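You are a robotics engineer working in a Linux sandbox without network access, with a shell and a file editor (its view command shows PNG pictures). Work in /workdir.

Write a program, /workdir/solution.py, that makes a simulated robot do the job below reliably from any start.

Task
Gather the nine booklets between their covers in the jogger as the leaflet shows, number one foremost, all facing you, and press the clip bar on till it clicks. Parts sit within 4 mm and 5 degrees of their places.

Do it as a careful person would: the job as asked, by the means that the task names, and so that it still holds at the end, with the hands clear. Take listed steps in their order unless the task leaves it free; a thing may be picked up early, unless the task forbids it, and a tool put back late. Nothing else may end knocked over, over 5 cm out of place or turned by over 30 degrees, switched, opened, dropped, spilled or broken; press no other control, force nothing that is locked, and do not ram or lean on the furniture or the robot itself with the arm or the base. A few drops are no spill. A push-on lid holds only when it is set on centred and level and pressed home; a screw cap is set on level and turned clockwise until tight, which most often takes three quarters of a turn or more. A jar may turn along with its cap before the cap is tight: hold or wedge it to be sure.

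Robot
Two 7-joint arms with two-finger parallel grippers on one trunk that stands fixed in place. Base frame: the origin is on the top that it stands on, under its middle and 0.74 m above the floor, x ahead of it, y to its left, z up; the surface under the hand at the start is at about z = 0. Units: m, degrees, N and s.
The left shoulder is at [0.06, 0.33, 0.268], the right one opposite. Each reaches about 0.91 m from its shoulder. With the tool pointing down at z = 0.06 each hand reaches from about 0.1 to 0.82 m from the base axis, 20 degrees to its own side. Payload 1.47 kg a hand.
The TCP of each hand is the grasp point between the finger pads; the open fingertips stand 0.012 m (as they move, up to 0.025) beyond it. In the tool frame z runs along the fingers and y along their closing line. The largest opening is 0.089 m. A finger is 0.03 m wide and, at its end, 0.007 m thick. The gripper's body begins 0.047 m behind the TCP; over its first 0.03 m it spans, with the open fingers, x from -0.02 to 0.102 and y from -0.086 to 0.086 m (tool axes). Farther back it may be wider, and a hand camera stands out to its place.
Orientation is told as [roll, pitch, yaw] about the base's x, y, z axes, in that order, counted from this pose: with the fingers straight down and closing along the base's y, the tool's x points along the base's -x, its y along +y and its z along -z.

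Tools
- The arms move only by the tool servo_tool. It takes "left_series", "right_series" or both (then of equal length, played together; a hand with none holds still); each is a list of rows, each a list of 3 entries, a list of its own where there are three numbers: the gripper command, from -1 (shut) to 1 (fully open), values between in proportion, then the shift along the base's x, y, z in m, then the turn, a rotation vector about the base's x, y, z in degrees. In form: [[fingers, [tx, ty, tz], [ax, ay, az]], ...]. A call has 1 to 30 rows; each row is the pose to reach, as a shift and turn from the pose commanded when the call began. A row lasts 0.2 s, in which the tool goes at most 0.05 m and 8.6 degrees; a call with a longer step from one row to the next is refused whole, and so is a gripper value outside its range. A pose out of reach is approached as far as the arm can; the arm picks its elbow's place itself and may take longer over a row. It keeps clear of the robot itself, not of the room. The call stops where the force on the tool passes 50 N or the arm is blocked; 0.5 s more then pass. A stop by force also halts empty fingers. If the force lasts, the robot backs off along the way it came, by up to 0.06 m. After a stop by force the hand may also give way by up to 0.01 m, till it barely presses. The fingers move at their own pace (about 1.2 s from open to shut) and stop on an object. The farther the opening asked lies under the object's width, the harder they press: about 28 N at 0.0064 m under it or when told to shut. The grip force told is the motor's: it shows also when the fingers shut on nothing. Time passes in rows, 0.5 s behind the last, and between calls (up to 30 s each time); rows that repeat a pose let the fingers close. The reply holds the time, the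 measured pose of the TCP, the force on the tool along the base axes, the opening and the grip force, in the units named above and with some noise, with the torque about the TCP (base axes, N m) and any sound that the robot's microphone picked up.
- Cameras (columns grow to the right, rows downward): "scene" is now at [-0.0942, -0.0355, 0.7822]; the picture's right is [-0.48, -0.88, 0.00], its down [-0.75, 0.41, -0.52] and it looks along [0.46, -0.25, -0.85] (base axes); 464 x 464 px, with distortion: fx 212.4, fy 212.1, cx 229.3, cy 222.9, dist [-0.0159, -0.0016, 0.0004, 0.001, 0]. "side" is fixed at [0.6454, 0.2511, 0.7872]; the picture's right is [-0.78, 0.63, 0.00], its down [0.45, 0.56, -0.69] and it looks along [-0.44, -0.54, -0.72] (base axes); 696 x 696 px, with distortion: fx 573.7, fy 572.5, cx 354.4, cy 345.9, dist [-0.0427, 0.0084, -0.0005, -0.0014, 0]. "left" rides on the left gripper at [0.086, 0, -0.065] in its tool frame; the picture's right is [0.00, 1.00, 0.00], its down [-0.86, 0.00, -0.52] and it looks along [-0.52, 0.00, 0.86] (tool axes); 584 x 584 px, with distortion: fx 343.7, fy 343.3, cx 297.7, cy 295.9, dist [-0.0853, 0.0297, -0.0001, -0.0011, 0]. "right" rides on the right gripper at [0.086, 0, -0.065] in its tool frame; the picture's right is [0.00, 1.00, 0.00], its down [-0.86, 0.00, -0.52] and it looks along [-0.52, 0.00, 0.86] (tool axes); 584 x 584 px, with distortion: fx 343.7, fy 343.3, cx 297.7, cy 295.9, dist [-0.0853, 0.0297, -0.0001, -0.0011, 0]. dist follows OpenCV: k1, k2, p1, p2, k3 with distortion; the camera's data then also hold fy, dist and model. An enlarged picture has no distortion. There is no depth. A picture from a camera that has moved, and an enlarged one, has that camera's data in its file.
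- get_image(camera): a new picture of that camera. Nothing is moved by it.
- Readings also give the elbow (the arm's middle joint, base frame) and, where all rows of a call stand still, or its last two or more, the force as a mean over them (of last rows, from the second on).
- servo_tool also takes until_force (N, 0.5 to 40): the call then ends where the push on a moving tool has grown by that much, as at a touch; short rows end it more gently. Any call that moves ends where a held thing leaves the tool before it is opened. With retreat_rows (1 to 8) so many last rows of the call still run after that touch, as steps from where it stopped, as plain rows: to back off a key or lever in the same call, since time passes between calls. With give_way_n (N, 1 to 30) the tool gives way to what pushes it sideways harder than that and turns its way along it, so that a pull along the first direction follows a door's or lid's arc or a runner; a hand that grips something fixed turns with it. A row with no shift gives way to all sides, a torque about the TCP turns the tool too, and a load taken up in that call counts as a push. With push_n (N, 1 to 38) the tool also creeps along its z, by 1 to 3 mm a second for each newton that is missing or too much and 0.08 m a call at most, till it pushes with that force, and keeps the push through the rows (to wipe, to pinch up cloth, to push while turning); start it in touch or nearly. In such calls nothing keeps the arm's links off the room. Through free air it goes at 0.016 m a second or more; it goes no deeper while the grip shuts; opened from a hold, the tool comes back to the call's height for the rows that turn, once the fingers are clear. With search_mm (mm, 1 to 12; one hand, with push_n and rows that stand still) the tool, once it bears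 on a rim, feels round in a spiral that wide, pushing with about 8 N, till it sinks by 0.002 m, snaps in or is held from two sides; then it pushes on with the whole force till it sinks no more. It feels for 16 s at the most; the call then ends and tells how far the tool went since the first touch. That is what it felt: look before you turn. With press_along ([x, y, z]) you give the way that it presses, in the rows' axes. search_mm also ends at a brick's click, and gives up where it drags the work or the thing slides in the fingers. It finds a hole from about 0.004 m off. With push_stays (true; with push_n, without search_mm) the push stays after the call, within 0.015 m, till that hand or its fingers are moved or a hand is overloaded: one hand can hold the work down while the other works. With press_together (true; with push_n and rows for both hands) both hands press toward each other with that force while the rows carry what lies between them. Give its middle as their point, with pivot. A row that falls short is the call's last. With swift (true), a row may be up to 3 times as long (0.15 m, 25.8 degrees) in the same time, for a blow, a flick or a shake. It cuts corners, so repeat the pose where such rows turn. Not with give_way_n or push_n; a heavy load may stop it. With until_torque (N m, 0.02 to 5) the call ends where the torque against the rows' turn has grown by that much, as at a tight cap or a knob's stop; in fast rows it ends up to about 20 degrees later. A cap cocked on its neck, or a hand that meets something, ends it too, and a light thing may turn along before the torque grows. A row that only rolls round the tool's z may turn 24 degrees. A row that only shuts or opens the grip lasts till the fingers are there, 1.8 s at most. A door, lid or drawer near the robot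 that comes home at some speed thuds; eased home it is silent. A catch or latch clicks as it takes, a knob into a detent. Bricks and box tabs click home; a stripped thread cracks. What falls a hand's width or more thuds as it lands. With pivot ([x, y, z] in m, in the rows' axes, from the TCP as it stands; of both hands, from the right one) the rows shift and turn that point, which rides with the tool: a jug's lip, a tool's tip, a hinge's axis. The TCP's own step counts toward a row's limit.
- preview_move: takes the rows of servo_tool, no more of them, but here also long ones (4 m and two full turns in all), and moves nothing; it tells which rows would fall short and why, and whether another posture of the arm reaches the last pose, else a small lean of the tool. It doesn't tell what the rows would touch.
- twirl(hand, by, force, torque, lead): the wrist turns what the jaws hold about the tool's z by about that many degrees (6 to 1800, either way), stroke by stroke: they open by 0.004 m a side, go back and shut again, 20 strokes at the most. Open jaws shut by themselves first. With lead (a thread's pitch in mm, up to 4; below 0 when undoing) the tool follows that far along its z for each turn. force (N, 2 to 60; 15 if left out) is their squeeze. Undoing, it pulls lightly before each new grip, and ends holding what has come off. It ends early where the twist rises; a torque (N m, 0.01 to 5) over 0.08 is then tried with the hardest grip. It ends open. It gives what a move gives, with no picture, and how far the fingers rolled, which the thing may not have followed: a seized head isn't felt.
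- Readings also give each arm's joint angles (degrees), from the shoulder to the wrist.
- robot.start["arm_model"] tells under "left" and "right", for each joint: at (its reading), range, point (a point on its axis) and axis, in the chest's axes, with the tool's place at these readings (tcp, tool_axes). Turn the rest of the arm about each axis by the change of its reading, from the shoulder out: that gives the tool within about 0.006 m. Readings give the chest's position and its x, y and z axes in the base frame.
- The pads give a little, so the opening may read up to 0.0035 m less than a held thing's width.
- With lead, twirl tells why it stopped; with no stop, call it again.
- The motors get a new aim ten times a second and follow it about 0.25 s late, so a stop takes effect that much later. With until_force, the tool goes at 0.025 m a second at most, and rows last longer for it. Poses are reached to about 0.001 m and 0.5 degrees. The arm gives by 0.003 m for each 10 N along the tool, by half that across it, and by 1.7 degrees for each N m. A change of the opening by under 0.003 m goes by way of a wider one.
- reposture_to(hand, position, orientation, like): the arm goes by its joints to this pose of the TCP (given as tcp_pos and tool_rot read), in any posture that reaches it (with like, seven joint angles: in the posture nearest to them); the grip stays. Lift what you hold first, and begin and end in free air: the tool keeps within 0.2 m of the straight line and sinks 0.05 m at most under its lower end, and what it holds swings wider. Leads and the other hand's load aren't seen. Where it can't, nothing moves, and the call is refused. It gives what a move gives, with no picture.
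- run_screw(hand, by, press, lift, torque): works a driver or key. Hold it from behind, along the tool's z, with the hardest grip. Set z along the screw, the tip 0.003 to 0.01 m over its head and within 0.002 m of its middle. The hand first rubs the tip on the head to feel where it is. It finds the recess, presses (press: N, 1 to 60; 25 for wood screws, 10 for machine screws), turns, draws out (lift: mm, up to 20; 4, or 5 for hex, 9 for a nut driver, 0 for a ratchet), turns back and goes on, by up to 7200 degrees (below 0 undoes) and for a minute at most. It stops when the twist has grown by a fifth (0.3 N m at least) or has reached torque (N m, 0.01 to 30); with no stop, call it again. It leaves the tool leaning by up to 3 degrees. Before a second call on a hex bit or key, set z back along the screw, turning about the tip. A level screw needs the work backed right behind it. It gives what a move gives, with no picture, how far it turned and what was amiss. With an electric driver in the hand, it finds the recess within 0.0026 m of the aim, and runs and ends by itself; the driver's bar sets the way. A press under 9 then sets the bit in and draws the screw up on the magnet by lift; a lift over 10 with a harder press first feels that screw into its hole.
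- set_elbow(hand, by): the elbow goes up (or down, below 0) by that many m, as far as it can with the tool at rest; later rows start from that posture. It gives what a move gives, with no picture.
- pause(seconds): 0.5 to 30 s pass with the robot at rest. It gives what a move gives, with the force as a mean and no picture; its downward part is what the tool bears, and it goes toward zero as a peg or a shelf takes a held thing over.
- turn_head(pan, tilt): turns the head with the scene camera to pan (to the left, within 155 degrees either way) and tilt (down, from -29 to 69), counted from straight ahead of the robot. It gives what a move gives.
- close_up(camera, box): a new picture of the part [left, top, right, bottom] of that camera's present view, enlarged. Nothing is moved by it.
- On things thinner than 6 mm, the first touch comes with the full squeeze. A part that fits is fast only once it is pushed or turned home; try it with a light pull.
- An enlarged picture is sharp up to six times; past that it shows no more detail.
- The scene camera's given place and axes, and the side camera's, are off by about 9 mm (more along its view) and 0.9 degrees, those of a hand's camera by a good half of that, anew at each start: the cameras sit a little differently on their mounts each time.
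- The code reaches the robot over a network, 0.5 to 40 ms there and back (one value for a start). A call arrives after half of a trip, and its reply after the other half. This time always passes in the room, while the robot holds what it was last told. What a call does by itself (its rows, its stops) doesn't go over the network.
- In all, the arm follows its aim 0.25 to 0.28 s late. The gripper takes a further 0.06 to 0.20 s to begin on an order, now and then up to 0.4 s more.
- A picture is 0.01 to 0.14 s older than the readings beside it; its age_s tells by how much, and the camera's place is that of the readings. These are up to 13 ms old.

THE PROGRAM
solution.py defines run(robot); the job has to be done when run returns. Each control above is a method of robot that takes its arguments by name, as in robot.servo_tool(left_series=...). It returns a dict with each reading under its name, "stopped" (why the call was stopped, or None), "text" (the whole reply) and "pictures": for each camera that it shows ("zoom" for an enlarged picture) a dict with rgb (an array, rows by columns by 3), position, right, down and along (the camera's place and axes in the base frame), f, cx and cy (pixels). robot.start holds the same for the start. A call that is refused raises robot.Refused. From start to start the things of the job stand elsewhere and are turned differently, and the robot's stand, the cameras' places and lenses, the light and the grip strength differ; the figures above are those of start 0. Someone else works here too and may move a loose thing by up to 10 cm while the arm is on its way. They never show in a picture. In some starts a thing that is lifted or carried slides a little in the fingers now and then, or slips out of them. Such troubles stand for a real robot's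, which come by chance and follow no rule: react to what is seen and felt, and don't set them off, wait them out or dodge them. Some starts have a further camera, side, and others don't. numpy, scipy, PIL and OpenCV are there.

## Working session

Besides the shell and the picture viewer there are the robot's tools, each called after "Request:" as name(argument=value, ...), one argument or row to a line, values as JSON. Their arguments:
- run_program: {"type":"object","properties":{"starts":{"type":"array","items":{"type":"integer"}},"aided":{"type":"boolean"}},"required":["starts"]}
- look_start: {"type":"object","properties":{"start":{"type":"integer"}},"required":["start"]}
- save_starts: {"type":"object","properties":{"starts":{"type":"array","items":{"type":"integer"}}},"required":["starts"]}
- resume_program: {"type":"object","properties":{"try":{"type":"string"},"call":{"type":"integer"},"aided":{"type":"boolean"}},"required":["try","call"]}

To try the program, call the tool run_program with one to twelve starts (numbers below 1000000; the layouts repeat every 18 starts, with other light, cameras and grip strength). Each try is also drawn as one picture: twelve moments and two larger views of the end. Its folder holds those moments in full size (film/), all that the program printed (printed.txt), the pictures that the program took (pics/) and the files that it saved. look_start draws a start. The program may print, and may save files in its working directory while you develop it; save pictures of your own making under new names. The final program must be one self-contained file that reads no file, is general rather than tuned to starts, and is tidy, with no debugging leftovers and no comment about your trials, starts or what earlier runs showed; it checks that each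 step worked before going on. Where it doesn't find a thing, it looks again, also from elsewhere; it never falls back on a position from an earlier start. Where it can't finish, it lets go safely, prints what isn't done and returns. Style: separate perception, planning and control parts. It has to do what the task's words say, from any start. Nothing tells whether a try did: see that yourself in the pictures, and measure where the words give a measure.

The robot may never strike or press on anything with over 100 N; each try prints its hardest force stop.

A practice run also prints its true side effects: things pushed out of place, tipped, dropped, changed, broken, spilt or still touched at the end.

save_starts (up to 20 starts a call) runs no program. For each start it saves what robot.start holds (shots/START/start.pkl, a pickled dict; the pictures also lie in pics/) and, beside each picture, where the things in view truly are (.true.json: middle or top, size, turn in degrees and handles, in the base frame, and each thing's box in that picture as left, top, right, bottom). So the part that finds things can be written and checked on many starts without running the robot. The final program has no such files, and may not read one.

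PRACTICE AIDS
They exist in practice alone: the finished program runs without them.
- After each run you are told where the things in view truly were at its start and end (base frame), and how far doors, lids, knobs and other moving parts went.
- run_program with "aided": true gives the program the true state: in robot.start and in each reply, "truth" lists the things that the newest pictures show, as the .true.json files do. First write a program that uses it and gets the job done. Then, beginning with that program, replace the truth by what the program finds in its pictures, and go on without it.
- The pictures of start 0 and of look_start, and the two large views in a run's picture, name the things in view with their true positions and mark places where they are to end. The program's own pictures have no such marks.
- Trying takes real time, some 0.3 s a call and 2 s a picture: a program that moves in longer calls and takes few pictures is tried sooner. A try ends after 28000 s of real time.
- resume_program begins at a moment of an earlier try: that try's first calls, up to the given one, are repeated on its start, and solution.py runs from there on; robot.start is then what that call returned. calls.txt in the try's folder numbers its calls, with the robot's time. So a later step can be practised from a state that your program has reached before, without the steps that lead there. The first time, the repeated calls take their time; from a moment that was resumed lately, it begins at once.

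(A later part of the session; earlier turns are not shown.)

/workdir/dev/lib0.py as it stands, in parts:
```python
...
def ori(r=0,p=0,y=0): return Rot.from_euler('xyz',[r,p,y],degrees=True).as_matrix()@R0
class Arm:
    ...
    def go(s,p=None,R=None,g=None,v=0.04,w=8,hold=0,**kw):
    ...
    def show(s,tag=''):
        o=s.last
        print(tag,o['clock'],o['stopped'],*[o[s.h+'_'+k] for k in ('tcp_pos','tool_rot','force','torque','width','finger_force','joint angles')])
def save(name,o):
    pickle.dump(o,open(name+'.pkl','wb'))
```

```bash
cd /workdir; ls -R runs/003_start7 | head -60; cat runs/003_start7/calls.txt | cut -c1-300; cut -c1-400 runs/003_start7/printed.txt | head -40
```

```text
runs/003_start7:
a.pkl
b.pkl
c.pkl
calls.txt
d.pkl
film
film.png
leaf.pkl
pics
printed.txt
solution.py
z0.pkl
z1.pkl
z2.pkl
z3.pkl

runs/003_start7/film:
00_0s.png
01_0s.png
02_0s.png
03_6s.png
04_6s.png
05_6s.png
06_6s.png
07_6s.png
08_6s.png
09_7s.png
10_7s.png
11_7s.png

runs/003_start7/pics:
000_left.json
000_left.png
000_right.json
000_right.png
000_scene.json
000_scene.png
000_side.json
000_side.png
002_left.json
002_left.png
003_zoom.json
003_zoom.png
004_zoom.json
004_zoom.png
005_zoom.json
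005_zoom.png
006_zoom.json
006_zoom.png
008_left.json
008_left.png
011_left.json
011_left.png
013_left.json
013_left.png
015_left.json
015_left.png
1 1.4 s servo_tool
2 1.4 s get_image
3 1.4 s close_up
4 1.4 s close_up
5 1.5 s close_up
6 1.5 s close_up
7 3.8 s servo_tool
8 3.8 s get_image
9 5.5 s servo_tool
10 5.5 s get_image
11 6.5 s servo_tool
12 6.5 s get_image
13 7.2 s servo_tool
14 7.2 s get_image
clock: 1.4
left_tcp_pos: [0.3589, -0.0498, 0.3596]
left_tool_rot: [-0.1, -28.0, -4.9]
left_force: [-0.1, 0.0, -0.5]
left_torque: [-0.01, -0.03, 0.01]
left_width: 0.0889
left_finger_force: 0.1
left_joint angles: [36.9, -13.6, 21.8, 116.1, -19.9, 60.9, -118.7]
left_elbow: [0.0321, 0.3286, 0.566]
right_tcp_pos: [0.38, -0.5159, 0.3606]
right_tool_rot: [0.0, 0.0, 0.1]
right_force: [0.0, -0.5, 0.2]
right_torque: [0.0, 0.02, 0.0]
right_width: 0.0886
right_finger_force: 0.1
right_joint angles: [-57.9, -22.6, 21.8, 115.6, 8.3, 85.6, 141.6]
right_elbow: [0.0421, -0.2616, 0.5565]
left joints allow a turn about the tool's z of: [60.0, -340.0]
chest position: [0.0, 0.0001, 0.2681]
chest axes: [[1.0, 0.0, 0.0], [0.0, 1.0, 0.0], [0.0, 0.0, 1.0]]
dict_keys(['stopped', 'text', 'clock', 'left_tcp_pos', 'left_tool_rot', 'left_force', 'left_torque', 'left_width', 'left_finger_force', 'left_joint angles', 'left_elbow', 'right_tcp_pos', 'right_tool_rot', 'right_force', 'right_torque', 'right_width', 'right_finger_force', 'right_joint angles', 'right_elbow', "left joints allow a turn about the tool's z of", 'chest position', 'chest axes', 'truth'
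taken
[{'name': 'paper jogger', 'centre': [0.318, -0.188, 0.082], 'size': [0.2, 0.162, 0.163], 'yaw': -75.0, 'tilt': 0, 'foot_top_z': [0.0, 0.163]}, {'name': 'back cover', 'centre': [0.37, -0.43, 0.113], 'size': [0.148, 0.002, 0.21], 'yaw': -83.0, 'tilt': 6, 'foot_top_z': [0.008, 0.217]}, {'name': 'cells booklet', 'centre': [0.307, 0.072, 0.113], 'size': [0.148, 0.002, 0.21], 'yaw': -98.0, 'tilt': 5, 'f
2.79 times; it has an f, cx and cy of its own {'position': array([ 0.2536, -0.041 ,  0.376 ]), 'right': array([ 8.650e-02,  9.963e-01, -4.000e-04]), 'down': array([ 0.5112, -0.0441,  0.8583]), 'along': array([ 0.8551, -0.0745, -0.5132]), 'f': 958.9, 'cx': 21.5, 'cy': 45.5, 'age_s': 0.031, 'rgb': (584, 584, 3)}
 3.8 None [0.1985, -0.1599, 0.3314] [0.1, 0.0, 0.1] [-0.3, 0.9, -0.4] [0.01, 0.01, 0.01] 0.0889 0.2 [45.1, 7.1, 31.5, 92.6, -3.8, 81.5, -102.9]
 5.5 None [0.1943, -0.1712, 0.2822] [0.1, -0.1, 2.8] [-0.6, -0.3, -0.9] [0.02, 0.03, -0.02] 0.0889 0.0 [45.9, 9.3, 31.7, 98.3, -5.1, 73.9, -98.5]
 6.5 None [0.1877, -0.1636, 0.2801] [0.0, -0.1, -8.8] [0.6, 0.8, 0.2] [0.01, -0.01, -0.02] 0.0889 0.0 [44.8, 7.2, 32.8, 101.0, -4.2, 72.9, -110.3]
 7.2 None [0.1882, -0.1575, 0.2671] [0.0, -0.1, -8.7] [-0.4, 0.8, -0.2] [0.01, -0.01, 0.02] 0.0889 0.1 [44.3, 6.2, 32.6, 104.2, -3.6, 70.5, -110.8]
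```

View /workdir/runs/003_start7/film.png

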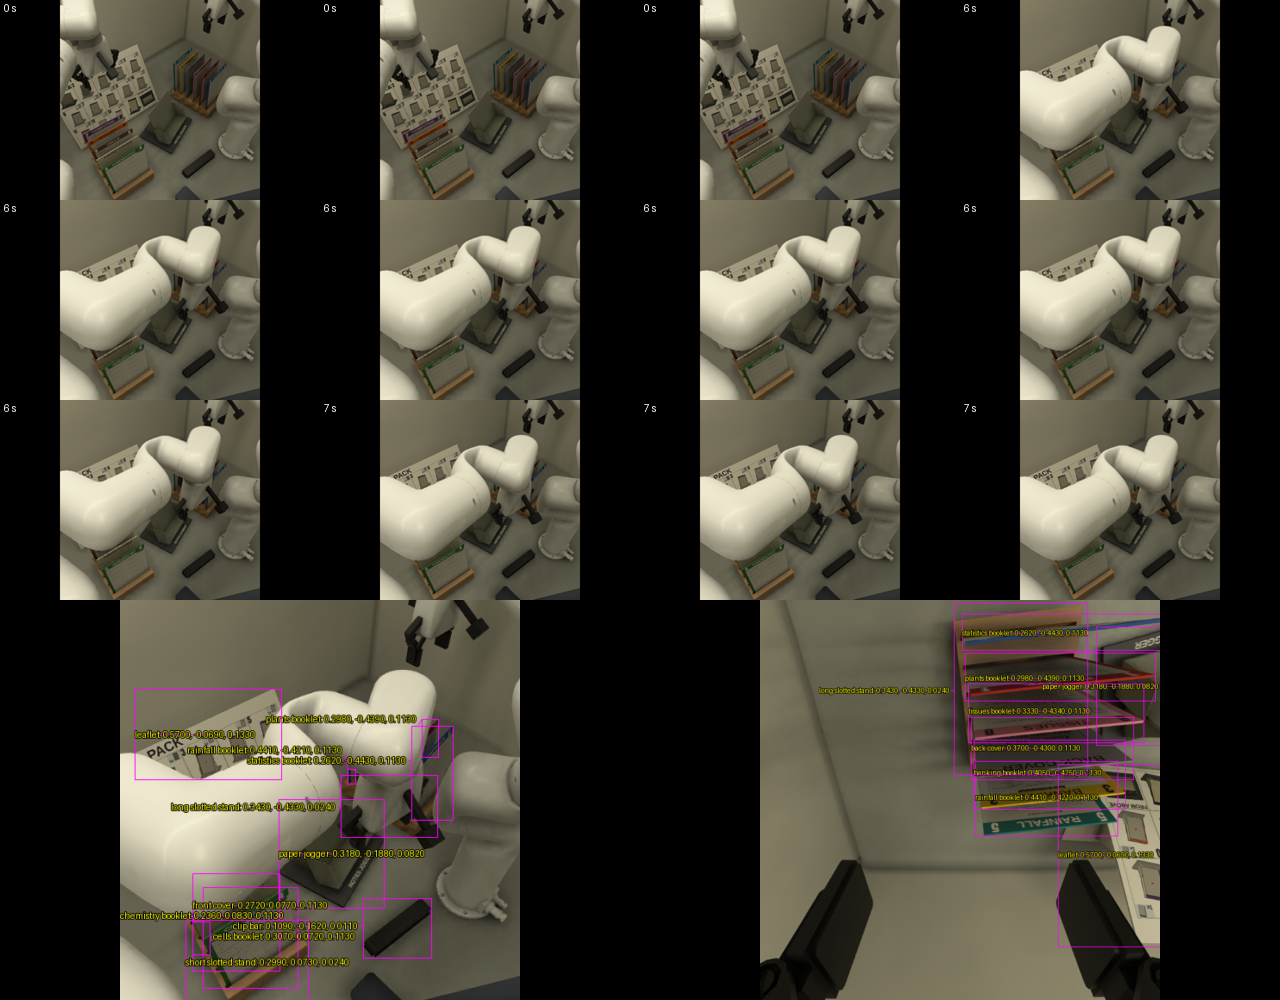

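```bash
cd /workdir; cat > /tmp/b.py <<'E'
import cv2,numpy as np
d='runs/003_start7/pics/'
z=[cv2.imread(d+f'00{i}_zoom.png') for i in (3,4,5,6)]
im=np.vstack([np.hstack(z[:2]),np.hstack(z[2:])])[::-1,::-1]
o=np.vstack([cv2.imread(d+'002_left.png')[::-1,::-1],cv2.imread(d+'015_left.png')[::-1,::-1]])
cv2.imwrite('v/a.png',np.hstack([im,o]))
E
python3 /tmp/b.py
```

```text
(no output)
```

View /workdir/v/a.png

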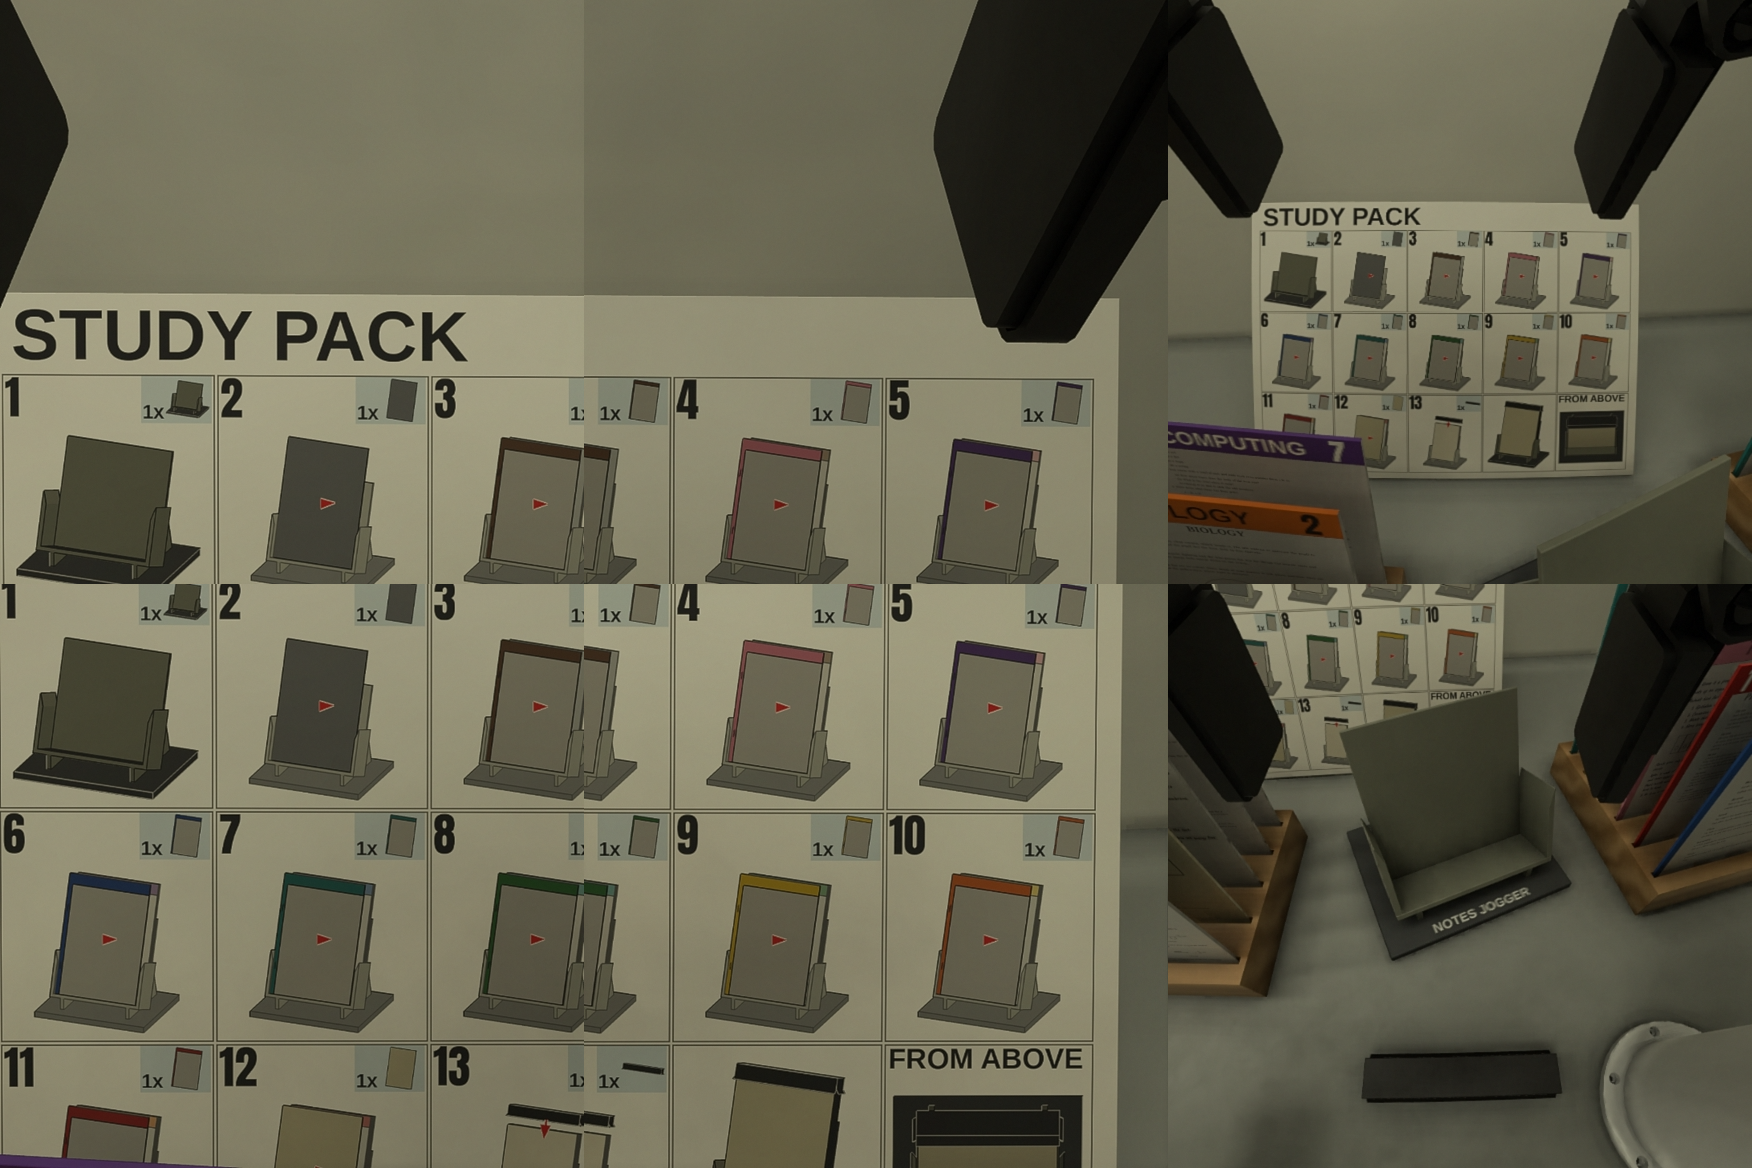

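```bash
cd /workdir; cat >> dev/lib0.py <<'E'
CAM=np.array([0.086,0,-0.065]);AL=np.array([-0.5169,0,0.856])
def aim(target,dist,yaw,down):
    R=Rot.from_euler('z',yaw,degrees=True).as_matrix()@ori(0,down-58.9,0)
    return np.array(target)-dist*R@AL-R@CAM,R
def zoom(robot,cam,pic,pts,m=12):
    d=np.array(pts)-pic['position'];z=d@pic['along']
    u=pic['cx']+pic['f']*(d@pic['right'])/z;v=pic['cy']+pic['f']*(d@pic['down'])/z
    h=min(291,max(np.ptp(u),np.ptp(v))/2+m);cu=np.clip((u.min()+u.max())/2,h,583-h);cv=np.clip((v.min()+v.max())/2,h,583-h)
    return robot.close_up(camera=cam,box=[int(cu-h),int(cv-h),int(cu+h),int(cv+h)])
def boxpts(t):
    import itertools
    R=Rot.from_euler('z',t['yaw'],degrees=True).as_matrix()
    return np.array([np.array(t['centre'])+R@(np.array(s)*t['size']/2) for s in itertools.product((-1,1),repeat=3)])
def note(o):
    return [l for l in o['text'].split('\n') if not l.startswith(('left_','right_','chest','clock','head'))]
E
cat dev/lib0.py > solution.py; cat >> solution.py <<'E'
def run(robot):
    L=Arm(robot,'left');A=Arm(robot,'right')
    T={t['name']:t for t in robot.start['truth']}
    o=L.go([0.40,0.45,0.45]);L.show();print(note(o))
    o=A.go([0.4,-0.3,0.45]);A.show();print(note(o))
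    J=T['paper jogger'];B=T['clip bar']
    k=0
    for t,dist,yaw,down in [(J,0.55,0,85),(J,0.38,20,60),(J,0.38,70,60),(J,0.38,111,58),(J,0.38,160,60),(J,0.38,200,62),(J,0.38,111,85),(J,0.38,20,80),(J,0.38,-25,60),(J,0.38,-69,60),(B,0.38,0,75),(B,0.38,82,65),(B,0.38,130,62)]:
        o=A.go(*aim(t['centre'],dist,yaw,down),hold=2);A.show(str((yaw,down)));print(note(o))
        o=robot.get_image(camera='right');save('v%02d'%k,o)
        save('z%02d'%k,zoom(robot,'right',o['pictures']['right'],boxpts(t)));k+=1
    print(o.keys())
    for c in ('scene','side'):
        o=robot.get_image(camera=c)
        save('z%02d'%k,zoom(robot,c,o['pictures'][c],boxpts(B),20));k+=1
    print(robot.preview_move(right_series=[[1,[0,0,-0.1],[0,0,0]],[1,[-0.1,-0.15,-0.3],[0,0,0]],[1,[-0.2,-0.25,-0.3],[0,0,0]]]))
    print(robot.preview_move(right_series=[[1,[0,0,0.1],[0,0,0]],[1,[0,0,0.1],[0,0,170]],[1,[0,0,0.1],[0,0,340]]]))
    print(robot.preview_move(right_series=[[1,[0,0,0.1],[0,0,0]]]))
E
```

```text
(no output)
```

Request:
run_program(
  starts=[8],
  aided=true,
)

```text
start 8: the program ran to its end; ended at 33 s after 48 calls; force stops 0; side effects: none; picture: runs/004_start8/film.png
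truly, at the start (base frame, m): paper jogger middle [0.35, -0.097, 0.082], turned -69.0 degrees; back cover middle [0.42, -0.372, 0.113], turned -112.0 degrees; cells booklet middle [0.374, 0.171, 0.113], turned -116.0 degrees; tissues booklet middle [0.386, -0.358, 0.113], turned -112.0 degrees; computing booklet middle [0.438, 0.139, 0.113], turned -116.0 degrees; statistics booklet middle [0.32, -0.331, 0.113], turned -112.0 degrees; rainfall booklet middle [0.487, -0.399, 0.113], turned -112.0 degrees; chemistry booklet middle [0.31, 0.203, 0.113], turned -116.0 degrees; banking booklet middle [0.453, -0.385, 0.113], turned -112.0 degrees; biology booklet middle [0.406, 0.155, 0.113], turned -116.0 degrees; plants booklet middle [0.353, -0.344, 0.113], turned -112.0 degrees; front cover middle [0.342, 0.187, 0.113], turned -116.0 degrees; clip bar middle [0.177, -0.028, 0.011], turned -98.0 degrees; long slotted stand middle [0.396, -0.362, 0.024], turned -112.0 degrees; short slotted stand middle [0.367, 0.175, 0.024], turned -116.0 degrees; leaflet middle [0.654, -0.173, 0.133], turned -89.0 degrees
truly, at the end (base frame, m): paper jogger middle [0.35, -0.097, 0.082], turned -69.0 degrees; back cover middle [0.42, -0.372, 0.113], turned -112.0 degrees; cells booklet middle [0.374, 0.171, 0.113], turned -116.0 degrees; tissues booklet middle [0.386, -0.358, 0.113], turned -112.0 degrees; computing booklet middle [0.438, 0.139, 0.113], turned -116.0 degrees; statistics booklet middle [0.32, -0.331, 0.113], turned -112.0 degrees; rainfall booklet middle [0.487, -0.399, 0.113], turned -112.0 degrees; chemistry booklet middle [0.31, 0.203, 0.113], turned -116.0 degrees; banking booklet middle [0.453, -0.385, 0.113], turned -112.0 degrees; biology booklet middle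 [0.406, 0.155, 0.113], turned -116.0 degrees; plants booklet middle [0.353, -0.344, 0.113], turned -112.0 degrees; front cover middle [0.342, 0.187, 0.113], turned -116.0 degrees; clip bar middle [0.177, -0.028, 0.011], turned -98.0 degrees; long slotted stand middle [0.396, -0.362, 0.024], turned -112.0 degrees; leaflet middle [0.654, -0.173, 0.133], turned -89.0 degrees
, 'tilt': 0, 'foot_top_z': [0.0, 0.048]}, {'name': 'leaflet', 'centre': [0.654, -0.173, 0.133], 'size': [0.42, 0.193, 0.265], 'yaw': -89.0, 'tilt': 0, 'foot_top_z': [0.0, 0.265]}], 'pictures': {}}
{'stopped': None, 'text': 'every row is in reach', 'every row is in reach': '', 'truth': [{'name': 'paper jogger', 'centre': [0.35, -0.097, 0.082], 'size': [0.2, 0.162, 0.163], 'yaw': -69.0, 'tilt': 0, 'foot_top_z': [0.0, 0.163]}, {'name': 'back cover', 'centre': [0.42, -0.372, 0.113], 'size': [0.148, 0.002, 0.21], 'yaw': -112.0, 'tilt': 6, 'foot_top_z': [0.008, 0.217]}, {'name': 'cells booklet', 'centre': [0.374, 0.171, 0.113], 'size': [0.148, 0.002, 0.21], 'yaw': -116.0, 'tilt': 5, 'foot_top_z': [0.008, 0.217]}, {'name': 'tissues booklet', 'centre': [0.386, -0.358, 0.113], 'size': [0.148, 0.002, 0.21], 'yaw': -112.0, 'tilt': 5, 'foot_top_z': [0.008, 0.217]}, {'name': 'computing booklet', 'centre': [0.438, 0.139, 0.113], 'size': [0.148, 0.002, 0.21], 'yaw': -116.0, 'tilt': 5, 'foot_top_z': [0.008, 0.217]}, {'name': 'statistics booklet', 'centre': [0.32, -0.331, 0.113], 'size': [0.148, 0.002, 0.21], 'yaw': -112.0, 'tilt': 5, 'foot_top_z': [0.008, 0.217]}, {'name': 'rainfall booklet', 'centre': [0.487, -0.399, 0.113], 'size': [0.148, 0.002, 0.21], 'yaw': -112.0, 'tilt': 5, 'foot_top_z': [0.008, 0.217]}, {'name': 'chemistry booklet', 'centre': [0.31, 0.203, 0.113], 'size': [0.148, 0.002, 0.21], 'yaw': -116.0, 'tilt':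 5, 'foot_top_z': [0.008, 0.217]}, {'name': 'banking booklet', 'centre': [0.453, -0.385, 0.113], 'size': [0.148, 0.002, 0.21], 'yaw': -112.0, 'tilt': 5, 'foot_top_z': [0.008, 0.217]}, {'name': 'biology booklet', 'centre': [0.406, 0.155, 0.113], 'size': [0.148, 0.002, 0.21], 'yaw': -116.0, 'tilt': 5, 'foot_top_z': [0.008, 0.217]}, {'name': 'plants booklet', 'centre': [0.353, -0.344, 0.113], 'size': [0.148, 0.002, 0.21], 'yaw': -112.0, 'tilt': 5, 'foot_top_z': [0.008, 0.217]}, {'name': 'front cover', 'centre': [0.342, 0.187, 0.113], 'size': [0.148, 0.002, 0.21], 'yaw': -116.0, 'tilt': 6, 'foot_top_z': [0.008, 0.217]}, {'name': 'clip bar', 'centre': [0.177, -0.028, 0.011], 'size': [0.159, 0.036, 0.022], 'yaw': -98.0, 'tilt': 0, 'foot_top_z': [0.0, 0.022]}, {'name': 'long slotted stand', 'centre': [0.396, -0.362, 0.024], 'size': [0.166, 0.22, 0.048], 'yaw': -112.0, 'tilt': 0, 'foot_top_z': [0.0, 0.048]}, {'name': 'leaflet', 'centre': [0.654, -0.173, 0.133], 'size': [0.42, 0.193, 0.265], 'yaw': -89.0, 'tilt': 0, 'foot_top_z': [0.0, 0.265]}], 'pictures': {}}
```

```bash
cd /workdir; sed "s/'truth.*//" runs/004_start8/printed.txt | cut -c1-700; cat > dev/mont.py <<'E'
import cv2,numpy as np,sys
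def mont(files,out,cols=3,size=584,flip=False):
    ims=[cv2.imread(f) if isinstance(f,str) else f for f in files]
    ims=[cv2.resize(i,(size,size),interpolation=cv2.INTER_AREA) for i in ims]
    if flip: ims=[i[::-1,::-1] for i in ims]
    while len(ims)%cols: ims.append(np.zeros_like(ims[0]))
    cv2.imwrite(out,np.vstack([np.hstack(ims[i:i+cols]) for i in range(0,len(ims),cols)]))
if __name__=='__main__':
    mont(sys.argv[5:],sys.argv[1],int(sys.argv[2]),int(sys.argv[3]),int(sys.argv[4]))
E
python3 dev/mont.py v/a.png 4 480 1 $(ls runs/004_start8/pics/*zoom.png) $(ls runs/004_start8/pics/*right.png | sed -n 2p)
```

```text
 2.8 None [0.4, 0.4511, 0.4508] [-0.1, 0.1, 0.0] [0.3, 0.6, 0.6] [0.01, -0.03, 0.0] 0.0887 0.1 [52.1, -32.1, -45.6, 96.5, -23.1, 105.9, -175.5]
["left joints allow a turn about the tool's z of: [40.0, -360.0]"]
 4.5 None [0.3994, -0.2998, 0.4496] [-0.1, -0.1, 0.0] [-0.2, 0.7, -0.2] [-0.01, -0.01, 0.01] 0.0888 0.2 [-58.2, -33.0, 39.2, 100.4, 20.9, 105.1, 161.9]
["right joints allow a turn about the tool's z of: [60.0, -360.0]"]
(0, 85) 6.0 None [0.3604, -0.1366, 0.518] [-0.3, 20.7, -0.1] [-0.5, -0.3, 0.6] [-0.01, -0.02, -0.01] 0.0888 0.1 [-107.1, -39.5, 67.0, 49.9, 51.0, 154.0, 175.0]
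["right hand out of reach, approached as far as the arm can: row 5 (row 5: the arm would meet the robot's body; short by 0.006 m and 1.0 degrees)", "right joints allow a turn about the tool's z of: [0.0, -360.0]"]
(20, 60) 7.6 None [0.2806, -0.1643, 0.3669] [0.6, 1.3, 16.0] [-0.4, 0.0, -0.2] [-0.04, 0.02, -0.02] 0.0888 0.1 [-66.7, -78.2, 35.7, 119.8, 44.3, 127.4, 135.6]
["right hand out of reach, approached as far as the arm can: row 5 (row 5: the arm would meet the robot's body; short by 0.009 m and 1.0 degrees)", "right joints allow a turn about the tool's z of: [60.0, 0.0]"]
(70, 60) 9.9 None [0.3438, -0.2281, 0.3667] [0.8, 1.2, 66.0] [1.0, -0.3, 0.8] [0.04, 0.03, 0.01] 0.0888 0.1 [-61.5, -59.2, 41.7, 119.7, 35.6, 108.4, 89.4]
["right joints allow a turn about the tool's z of: [130.0, -310.0]"]
(111, 58) 12.1 None [0.4218, -0.2358, 0.3634] [0.7, -0.9, 106.9] [0.7, 0.6, 0.1] [0.02, -0.01, 0.0] 0.0888 0.0 [-61.2, -39.5, 50.9, 111.8, 30.1, 96.0, 58.1]
["right joints allow a turn about the tool's z of: [160.0, -260.0]"]
(160, 60) 14.5 None [0.4795, -0.165, 0.3681] [0.7, 1.5, 155.8] [-0.1, 0.5, -0.7] [0.01, 0.0, 0.02] 0.0888 0.2 [-62.2, -22.4, 69.0, 99.3, 19.5, 88.2, 29.2]
["right joints allow a turn about the tool's z of: [180.0, -210.0]"]
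(200, 62) 16.6 None [0.47, -0.0959, 0.3708] [0.7, 3.4, -164.2] [0.5, 0.3, 0.3] [-0.02, 0.03, -0.02] 0.0888 0.0 [-52.9, -15.8, 72.5, 97.7, 14.3, 83.9, 2.4]
["right joints allow a turn about the tool's z of: [210.0, -180.0]"]
(111, 85) 20.0 None [0.374, -0.1135, 0.3868] [-1.4, 26.4, 106.3] [0.0, 0.1, 0.2] [0.0, 0.0, 0.04] 0.0888 0.0 [-55.8, -59.5, 59.1, 102.4, 25.1, 101.3, 73.0]
["right joints allow a turn about the tool's z of: [140.0, -290.0]"]
(20, 80) 23.3 None [0.371, -0.1319, 0.3877] [-0.6, 21.2, 15.8] [-1.0, 0.0, -0.4] [0.02, 0.01, 0.01] 0.0888 0.0 [-89.6, -60.6, 58.8, 84.9, 44.0, 137.3, 143.4]
["right joints allow a turn about the tool's z of: [50.0, -360.0]"]
(-25, 60) 25.7 None [0.285, -0.0843, 0.3672] [0.5, 1.4, -29.2] [0.5, -0.1, 0.9] [-0.03, 0.0, 0.03] 0.0888 0.0 [-91.6, -94.5, 23.2, 108.3, 62.4, 155.0, 175.3]
["right joints allow a turn about the tool's z of: [0.0, -20.0]"]
(-69, 60) 26.5 None [0.285, -0.0844, 0.3673] [0.5, 1.5, -29.2] [0.5, 0.4, 1.3] [-0.01, -0.03, -0.02] 0.0888 0.1 [-91.6, -94.5, 23.2, 108.3, 62.4, 155.0, 175.3]
["right hand out of reach, approached as far as the arm can: row 1 (row 1: the arm would meet the robot's body; short by 0.013 m and 7.0 degrees)", "right joints allow a turn about the tool's z of: [0.0, -20.0]"]
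(0, 75) 27.2 None [0.2698, -0.0871, 0.3629] [1.1, 2.8, -23.1] [0.1, -0.4, -0.1] [0.0, 0.03, 0.0] 0.0888 0.2 [-88.4, -94.4, 24.2, 110.7, 59.8, 154.4, 169.0]
["right hand out of reach, approached as far as the arm can: row 1 (row 1: the arm would meet the robot's body; short by 0.004 m and 1.0 degrees)", "right joints allow a turn about the tool's z of: [0.0, 0.0]"]
(82, 65) 30.4 None [0.2918, -0.1681, 0.3523] [4.8, -6.5, 58.8] [0.0, -0.1, -1.0] [0.02, -0.01, -0.02] 0.0888 0.0 [-77.0, -83.3, 33.1, 123.8, 51.9, 134.4, 84.7]
["right joints allow a turn about the tool's z of: [90.0, -50.0]"]
(130, 62) 32.7 None [0.3656, -0.1609, 0.348] [6.0, -9.5, 107.0] [-0.6, -0.9, -0.4] [0.01, 0.04, 0.01] 0.0888 0.1 [-77.2, -64.4, 49.8, 111.5, 51.4, 123.4, 47.1]
["right joints allow a turn about the tool's z of: [150.0, -260.0]"]
dict_keys(['stopped', 'text', 'taken', 
{'stopped': None, 'text': 'every row is in reach', 'every row is in reach': '', 
{'stopped': None, 'text': 'every row is in reach', 'every row is in reach': '', 
{'stopped': None, 'text': 'every row is in reach', 'every row is in reach': '', 
```

View /workdir/v/a.png

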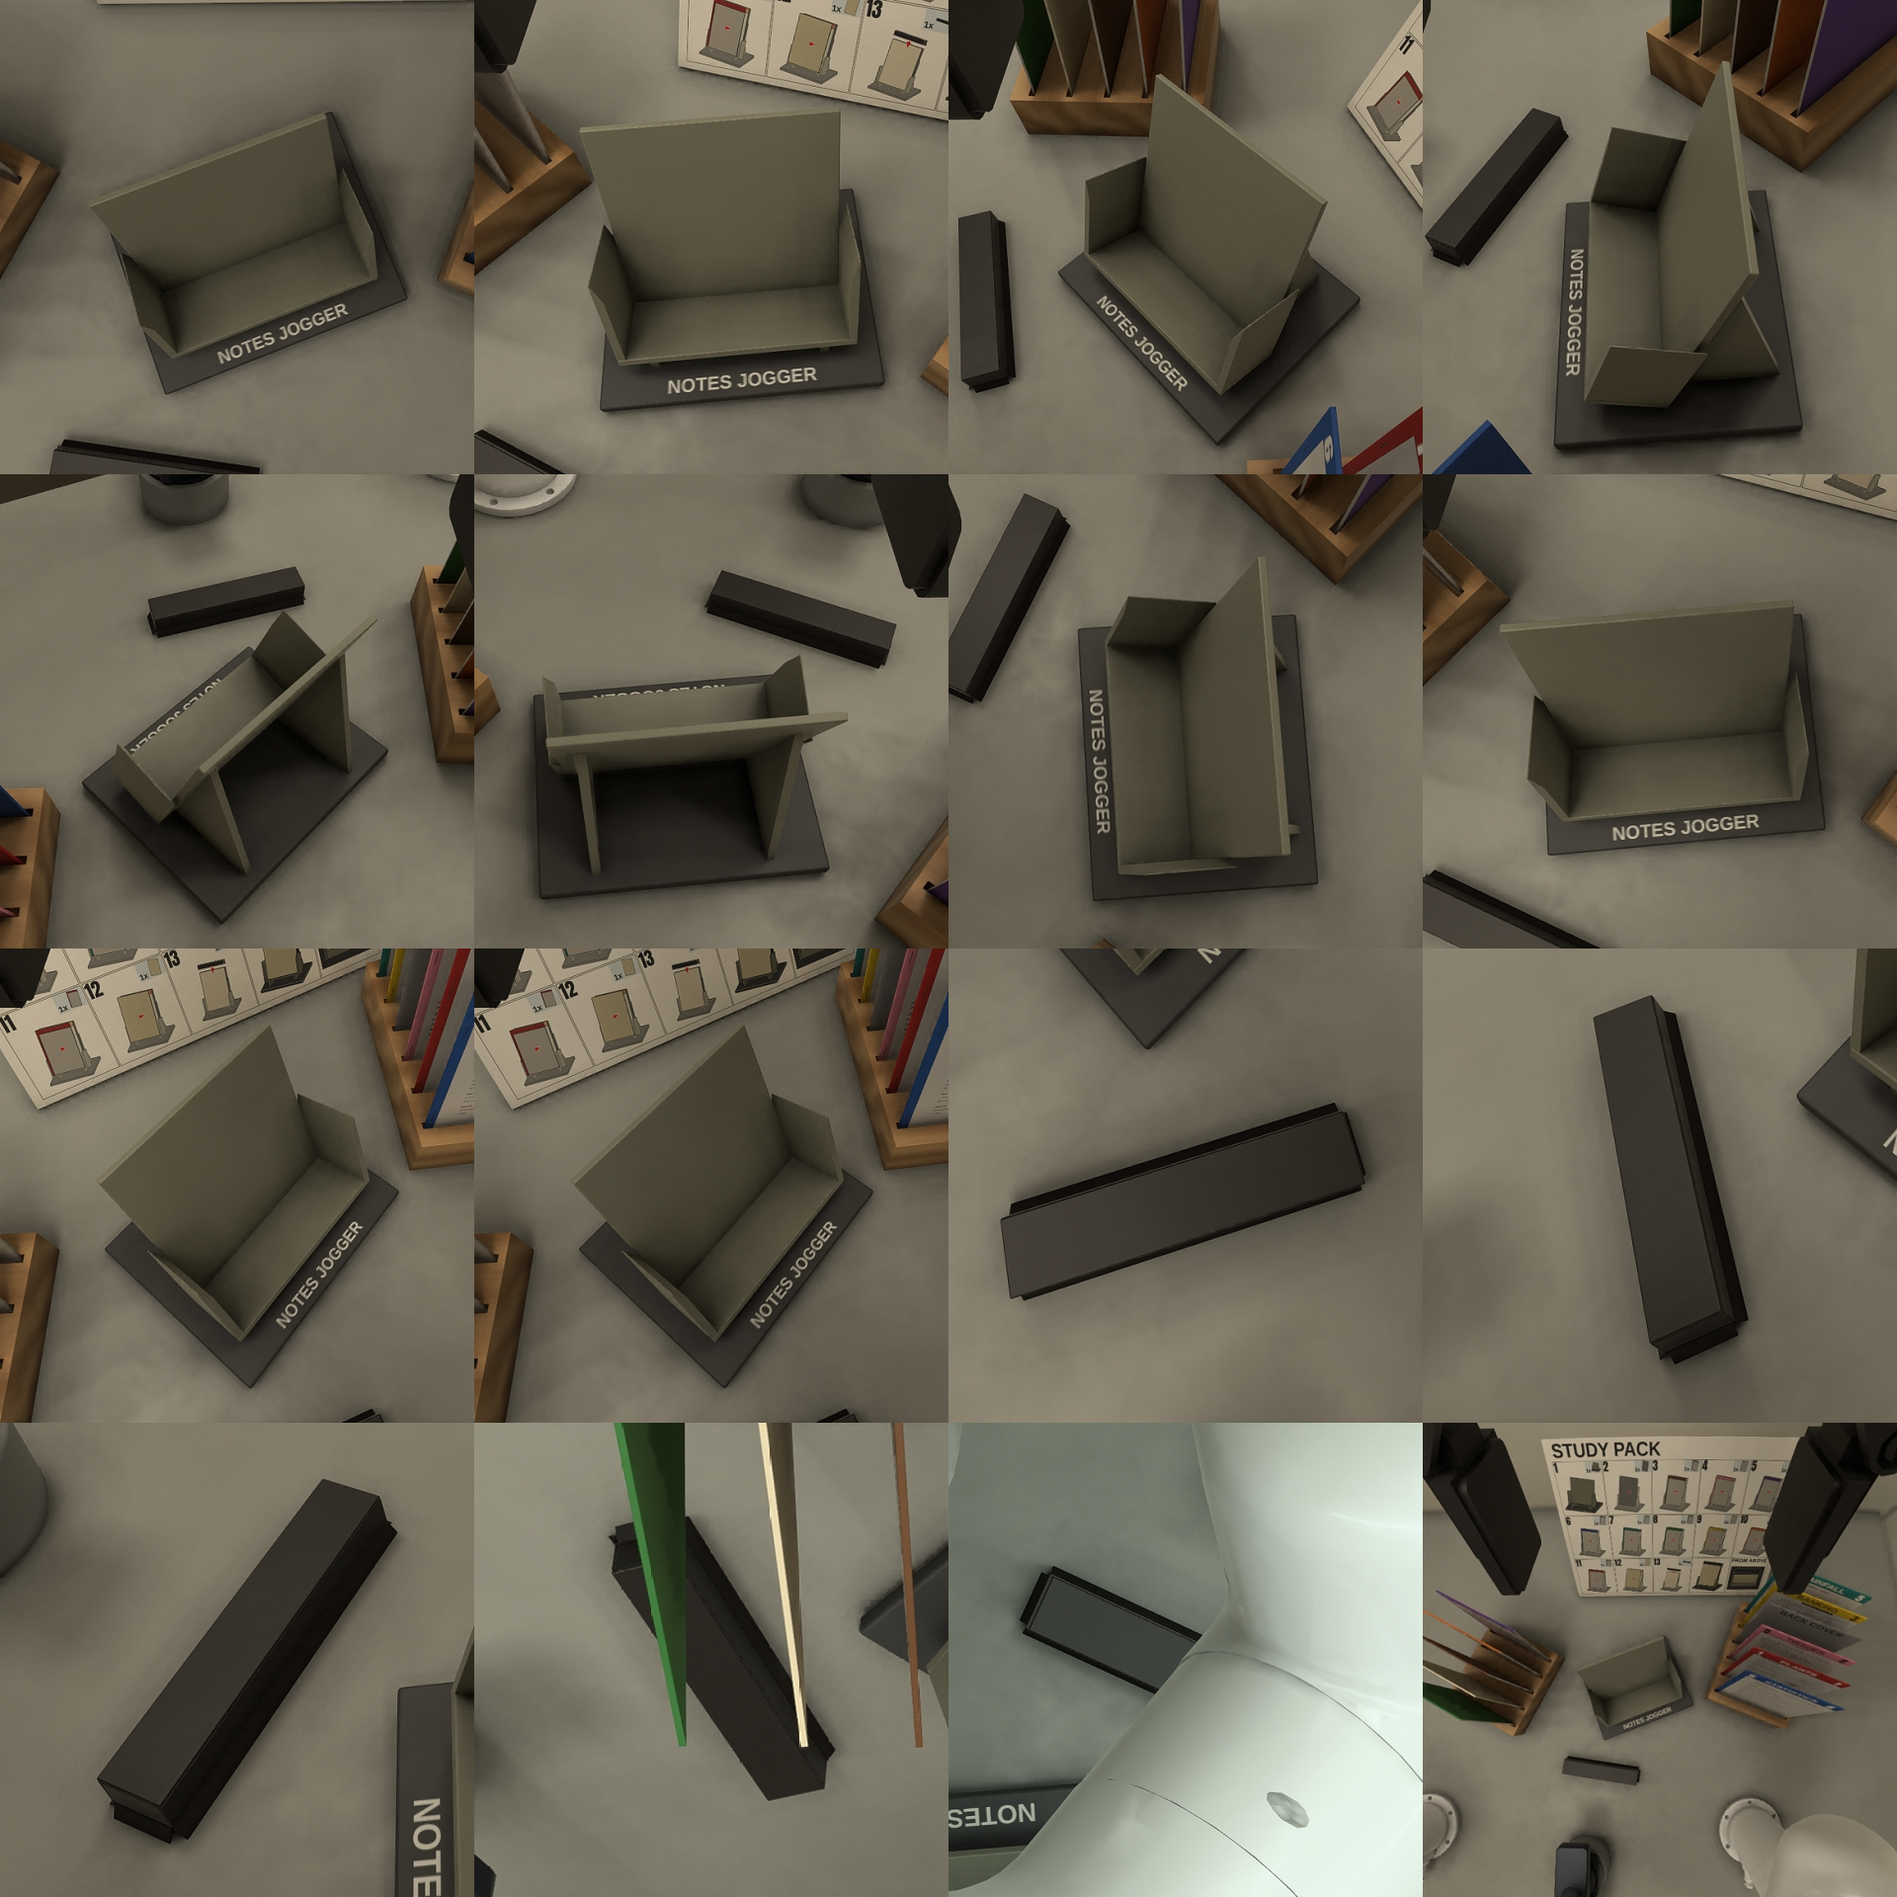

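```bash
cd /workdir; cat > /tmp/t.py <<'E'
import pickle,numpy as np
from scipy.optimize import least_squares
from scipy.spatial.transform import Rotation as Rot
np.set_printoptions(precision=4,suppress=True)
R0=np.diag([-1.,1,-1])
O=[pickle.load(open(f'runs/004_start8/z{k:02d}.pkl','rb')) for k in range(13)]
V=[o['pictures']['zoom'] for o in O]
print(O[0].keys())
pts={
'baseFL':{0:(167,397),1:(608,413),2:(1072,275),3:(1586,206),6:(1091,637),7:(1567,864),8:(106,1264)},
'baseFR':{0:(412,301),1:(895,386),2:(1233,445),3:(1573,449),6:(1106,910),7:(1847,838),8:(403,1206)},
'baseBR':{0:(334,114),1:(863,192),2:(1377,301),3:(1825,431),6:(1334,893),7:(1824,622)},
'topL_back':{1:(588,128),2:(1174,75),3:(1749,63),6:(1280,564),7:(1519,633),0:(90,205)},
'topL_front':{1:(588,133),2:(1170,80),3:(1743,63),6:(1274,564),7:(1520,639)},
'topR_back':{1:(850,112),2:(1343,204),3:(1779,276),6:(1306,864),7:(1816,607)},
'topR_front':{2:(1337,210),3:(1771,277),6:(1298,865),7:(1815,614)},
'wingL_topback':{1:(611,229),2:(1159,159),3:(1705,141),7:(1553,704),6:(1230,610)},
'wingL_topfront':{1:(596,290),2:(1099,183),3:(1631,129),7:(1546,788),6:(1141,604)},
'wingR_topfront':{1:(871,263),2:(1256,334),3:(1630,351),7:(1830,760)},
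'wingR_topback':{2:(1316,293),3:(1728,357),6:(1250,877)},
'shelfFL':{1:(634,365),2:(1103,257),3:(1611,204),6:(1121,652),7:(1586,829)},
'shelfFR':{1:(861,344),2:(1234,394),7:(1818,807),6:(1133,877)},
'shelfBL':{1:(643,304),2:(1154,232),3:(1677,212),6:(1195,655),7:(1592,758)},
'strutRfoot':{2:(1333,263),3:(1801,378),5:(604,884)},
}
pts['baseFL'][8]=(254,1402)
names=list(pts)
Rj=Rot.from_euler('z',-69,degrees=True).as_matrix();pj=np.array([.35,-.097,0])
def res(x):
    r=[]
    for i,n in enumerate(names):
        P=Rj@x[6+3*i:9+3*i]+pj
        for k,(u,v) in pts[n].items():
            c=V[k];M=np.array([c['right'],c['down'],c['along']])
            q=Rot.from_rotvec(x[3:6]).as_matrix()@(M@(P-c['position'])-x[:3])
            u=583-((u-480*(k%4)+.5)*584/480-.5);v=583-((v-480*(k//4)+.5)*584/480-.5)
            r+=[c['cx']+c['f']*q[0]/q[2]-u,c['cy']+c['f']*q[1]/q[2]-v]
    return np.r_[r,x[:3]/.005,x[3:6]/.01]
s=least_squares(res,np.zeros(6+3*len(names)),loss='soft_l1')
print(s.x[:6],np.median(abs(s.fun)),abs(s.fun).max())
for i,n in enumerate(names):print(n,s.x[6+3*i:9+3*i])
E
python3 /tmp/t.py; cat > /tmp/b.py <<'E'
import pickle,cv2,numpy as np,sys
sys.path.insert(0,'dev');from mont import mont
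ims=[pickle.load(open(f'runs/004_start8/z{k:02d}.pkl','rb'))['pictures']['zoom']['rgb'][...,::-1] for k in (10,11,12)]
ims=[np.clip(i*3.,0,255).astype(np.uint8) for i in ims]
mont(ims,'v/a.png',3,584,True)
E
python3 /tmp/b.py
```

```text
dict_keys(['stopped', 'text', '2.69 times; it has an f, cx and cy of its own', 'truth', 'pictures'])
[ 0.0004 -0.0009  0.0045  0.0056  0.0006 -0.0108] 0.5535510177637819 17.322134918921734
baseFL [-0.0998 -0.0782  0.0111]
baseFR [ 0.0984 -0.0795  0.0107]
baseBR [0.0996 0.0816 0.0087]
topL_back [-0.0757  0.0474  0.1611]
topL_front [-0.0753  0.0441  0.1614]
topR_back [0.0758 0.0466 0.1611]
topR_front [0.0753 0.043  0.1605]
wingL_topback [-0.0814  0.0215  0.091 ]
wingL_topfront [-0.0816 -0.0293  0.1086]
wingR_topfront [ 0.0809 -0.0301  0.1083]
wingR_topback [0.0816 0.0213 0.0912]
shelfFL [-0.0783 -0.0542  0.0367]
shelfFR [ 0.0772 -0.0554  0.0343]
shelfBL [-0.0765 -0.0058  0.0226]
strutRfoot [0.0607 0.0712 0.014 ]
```

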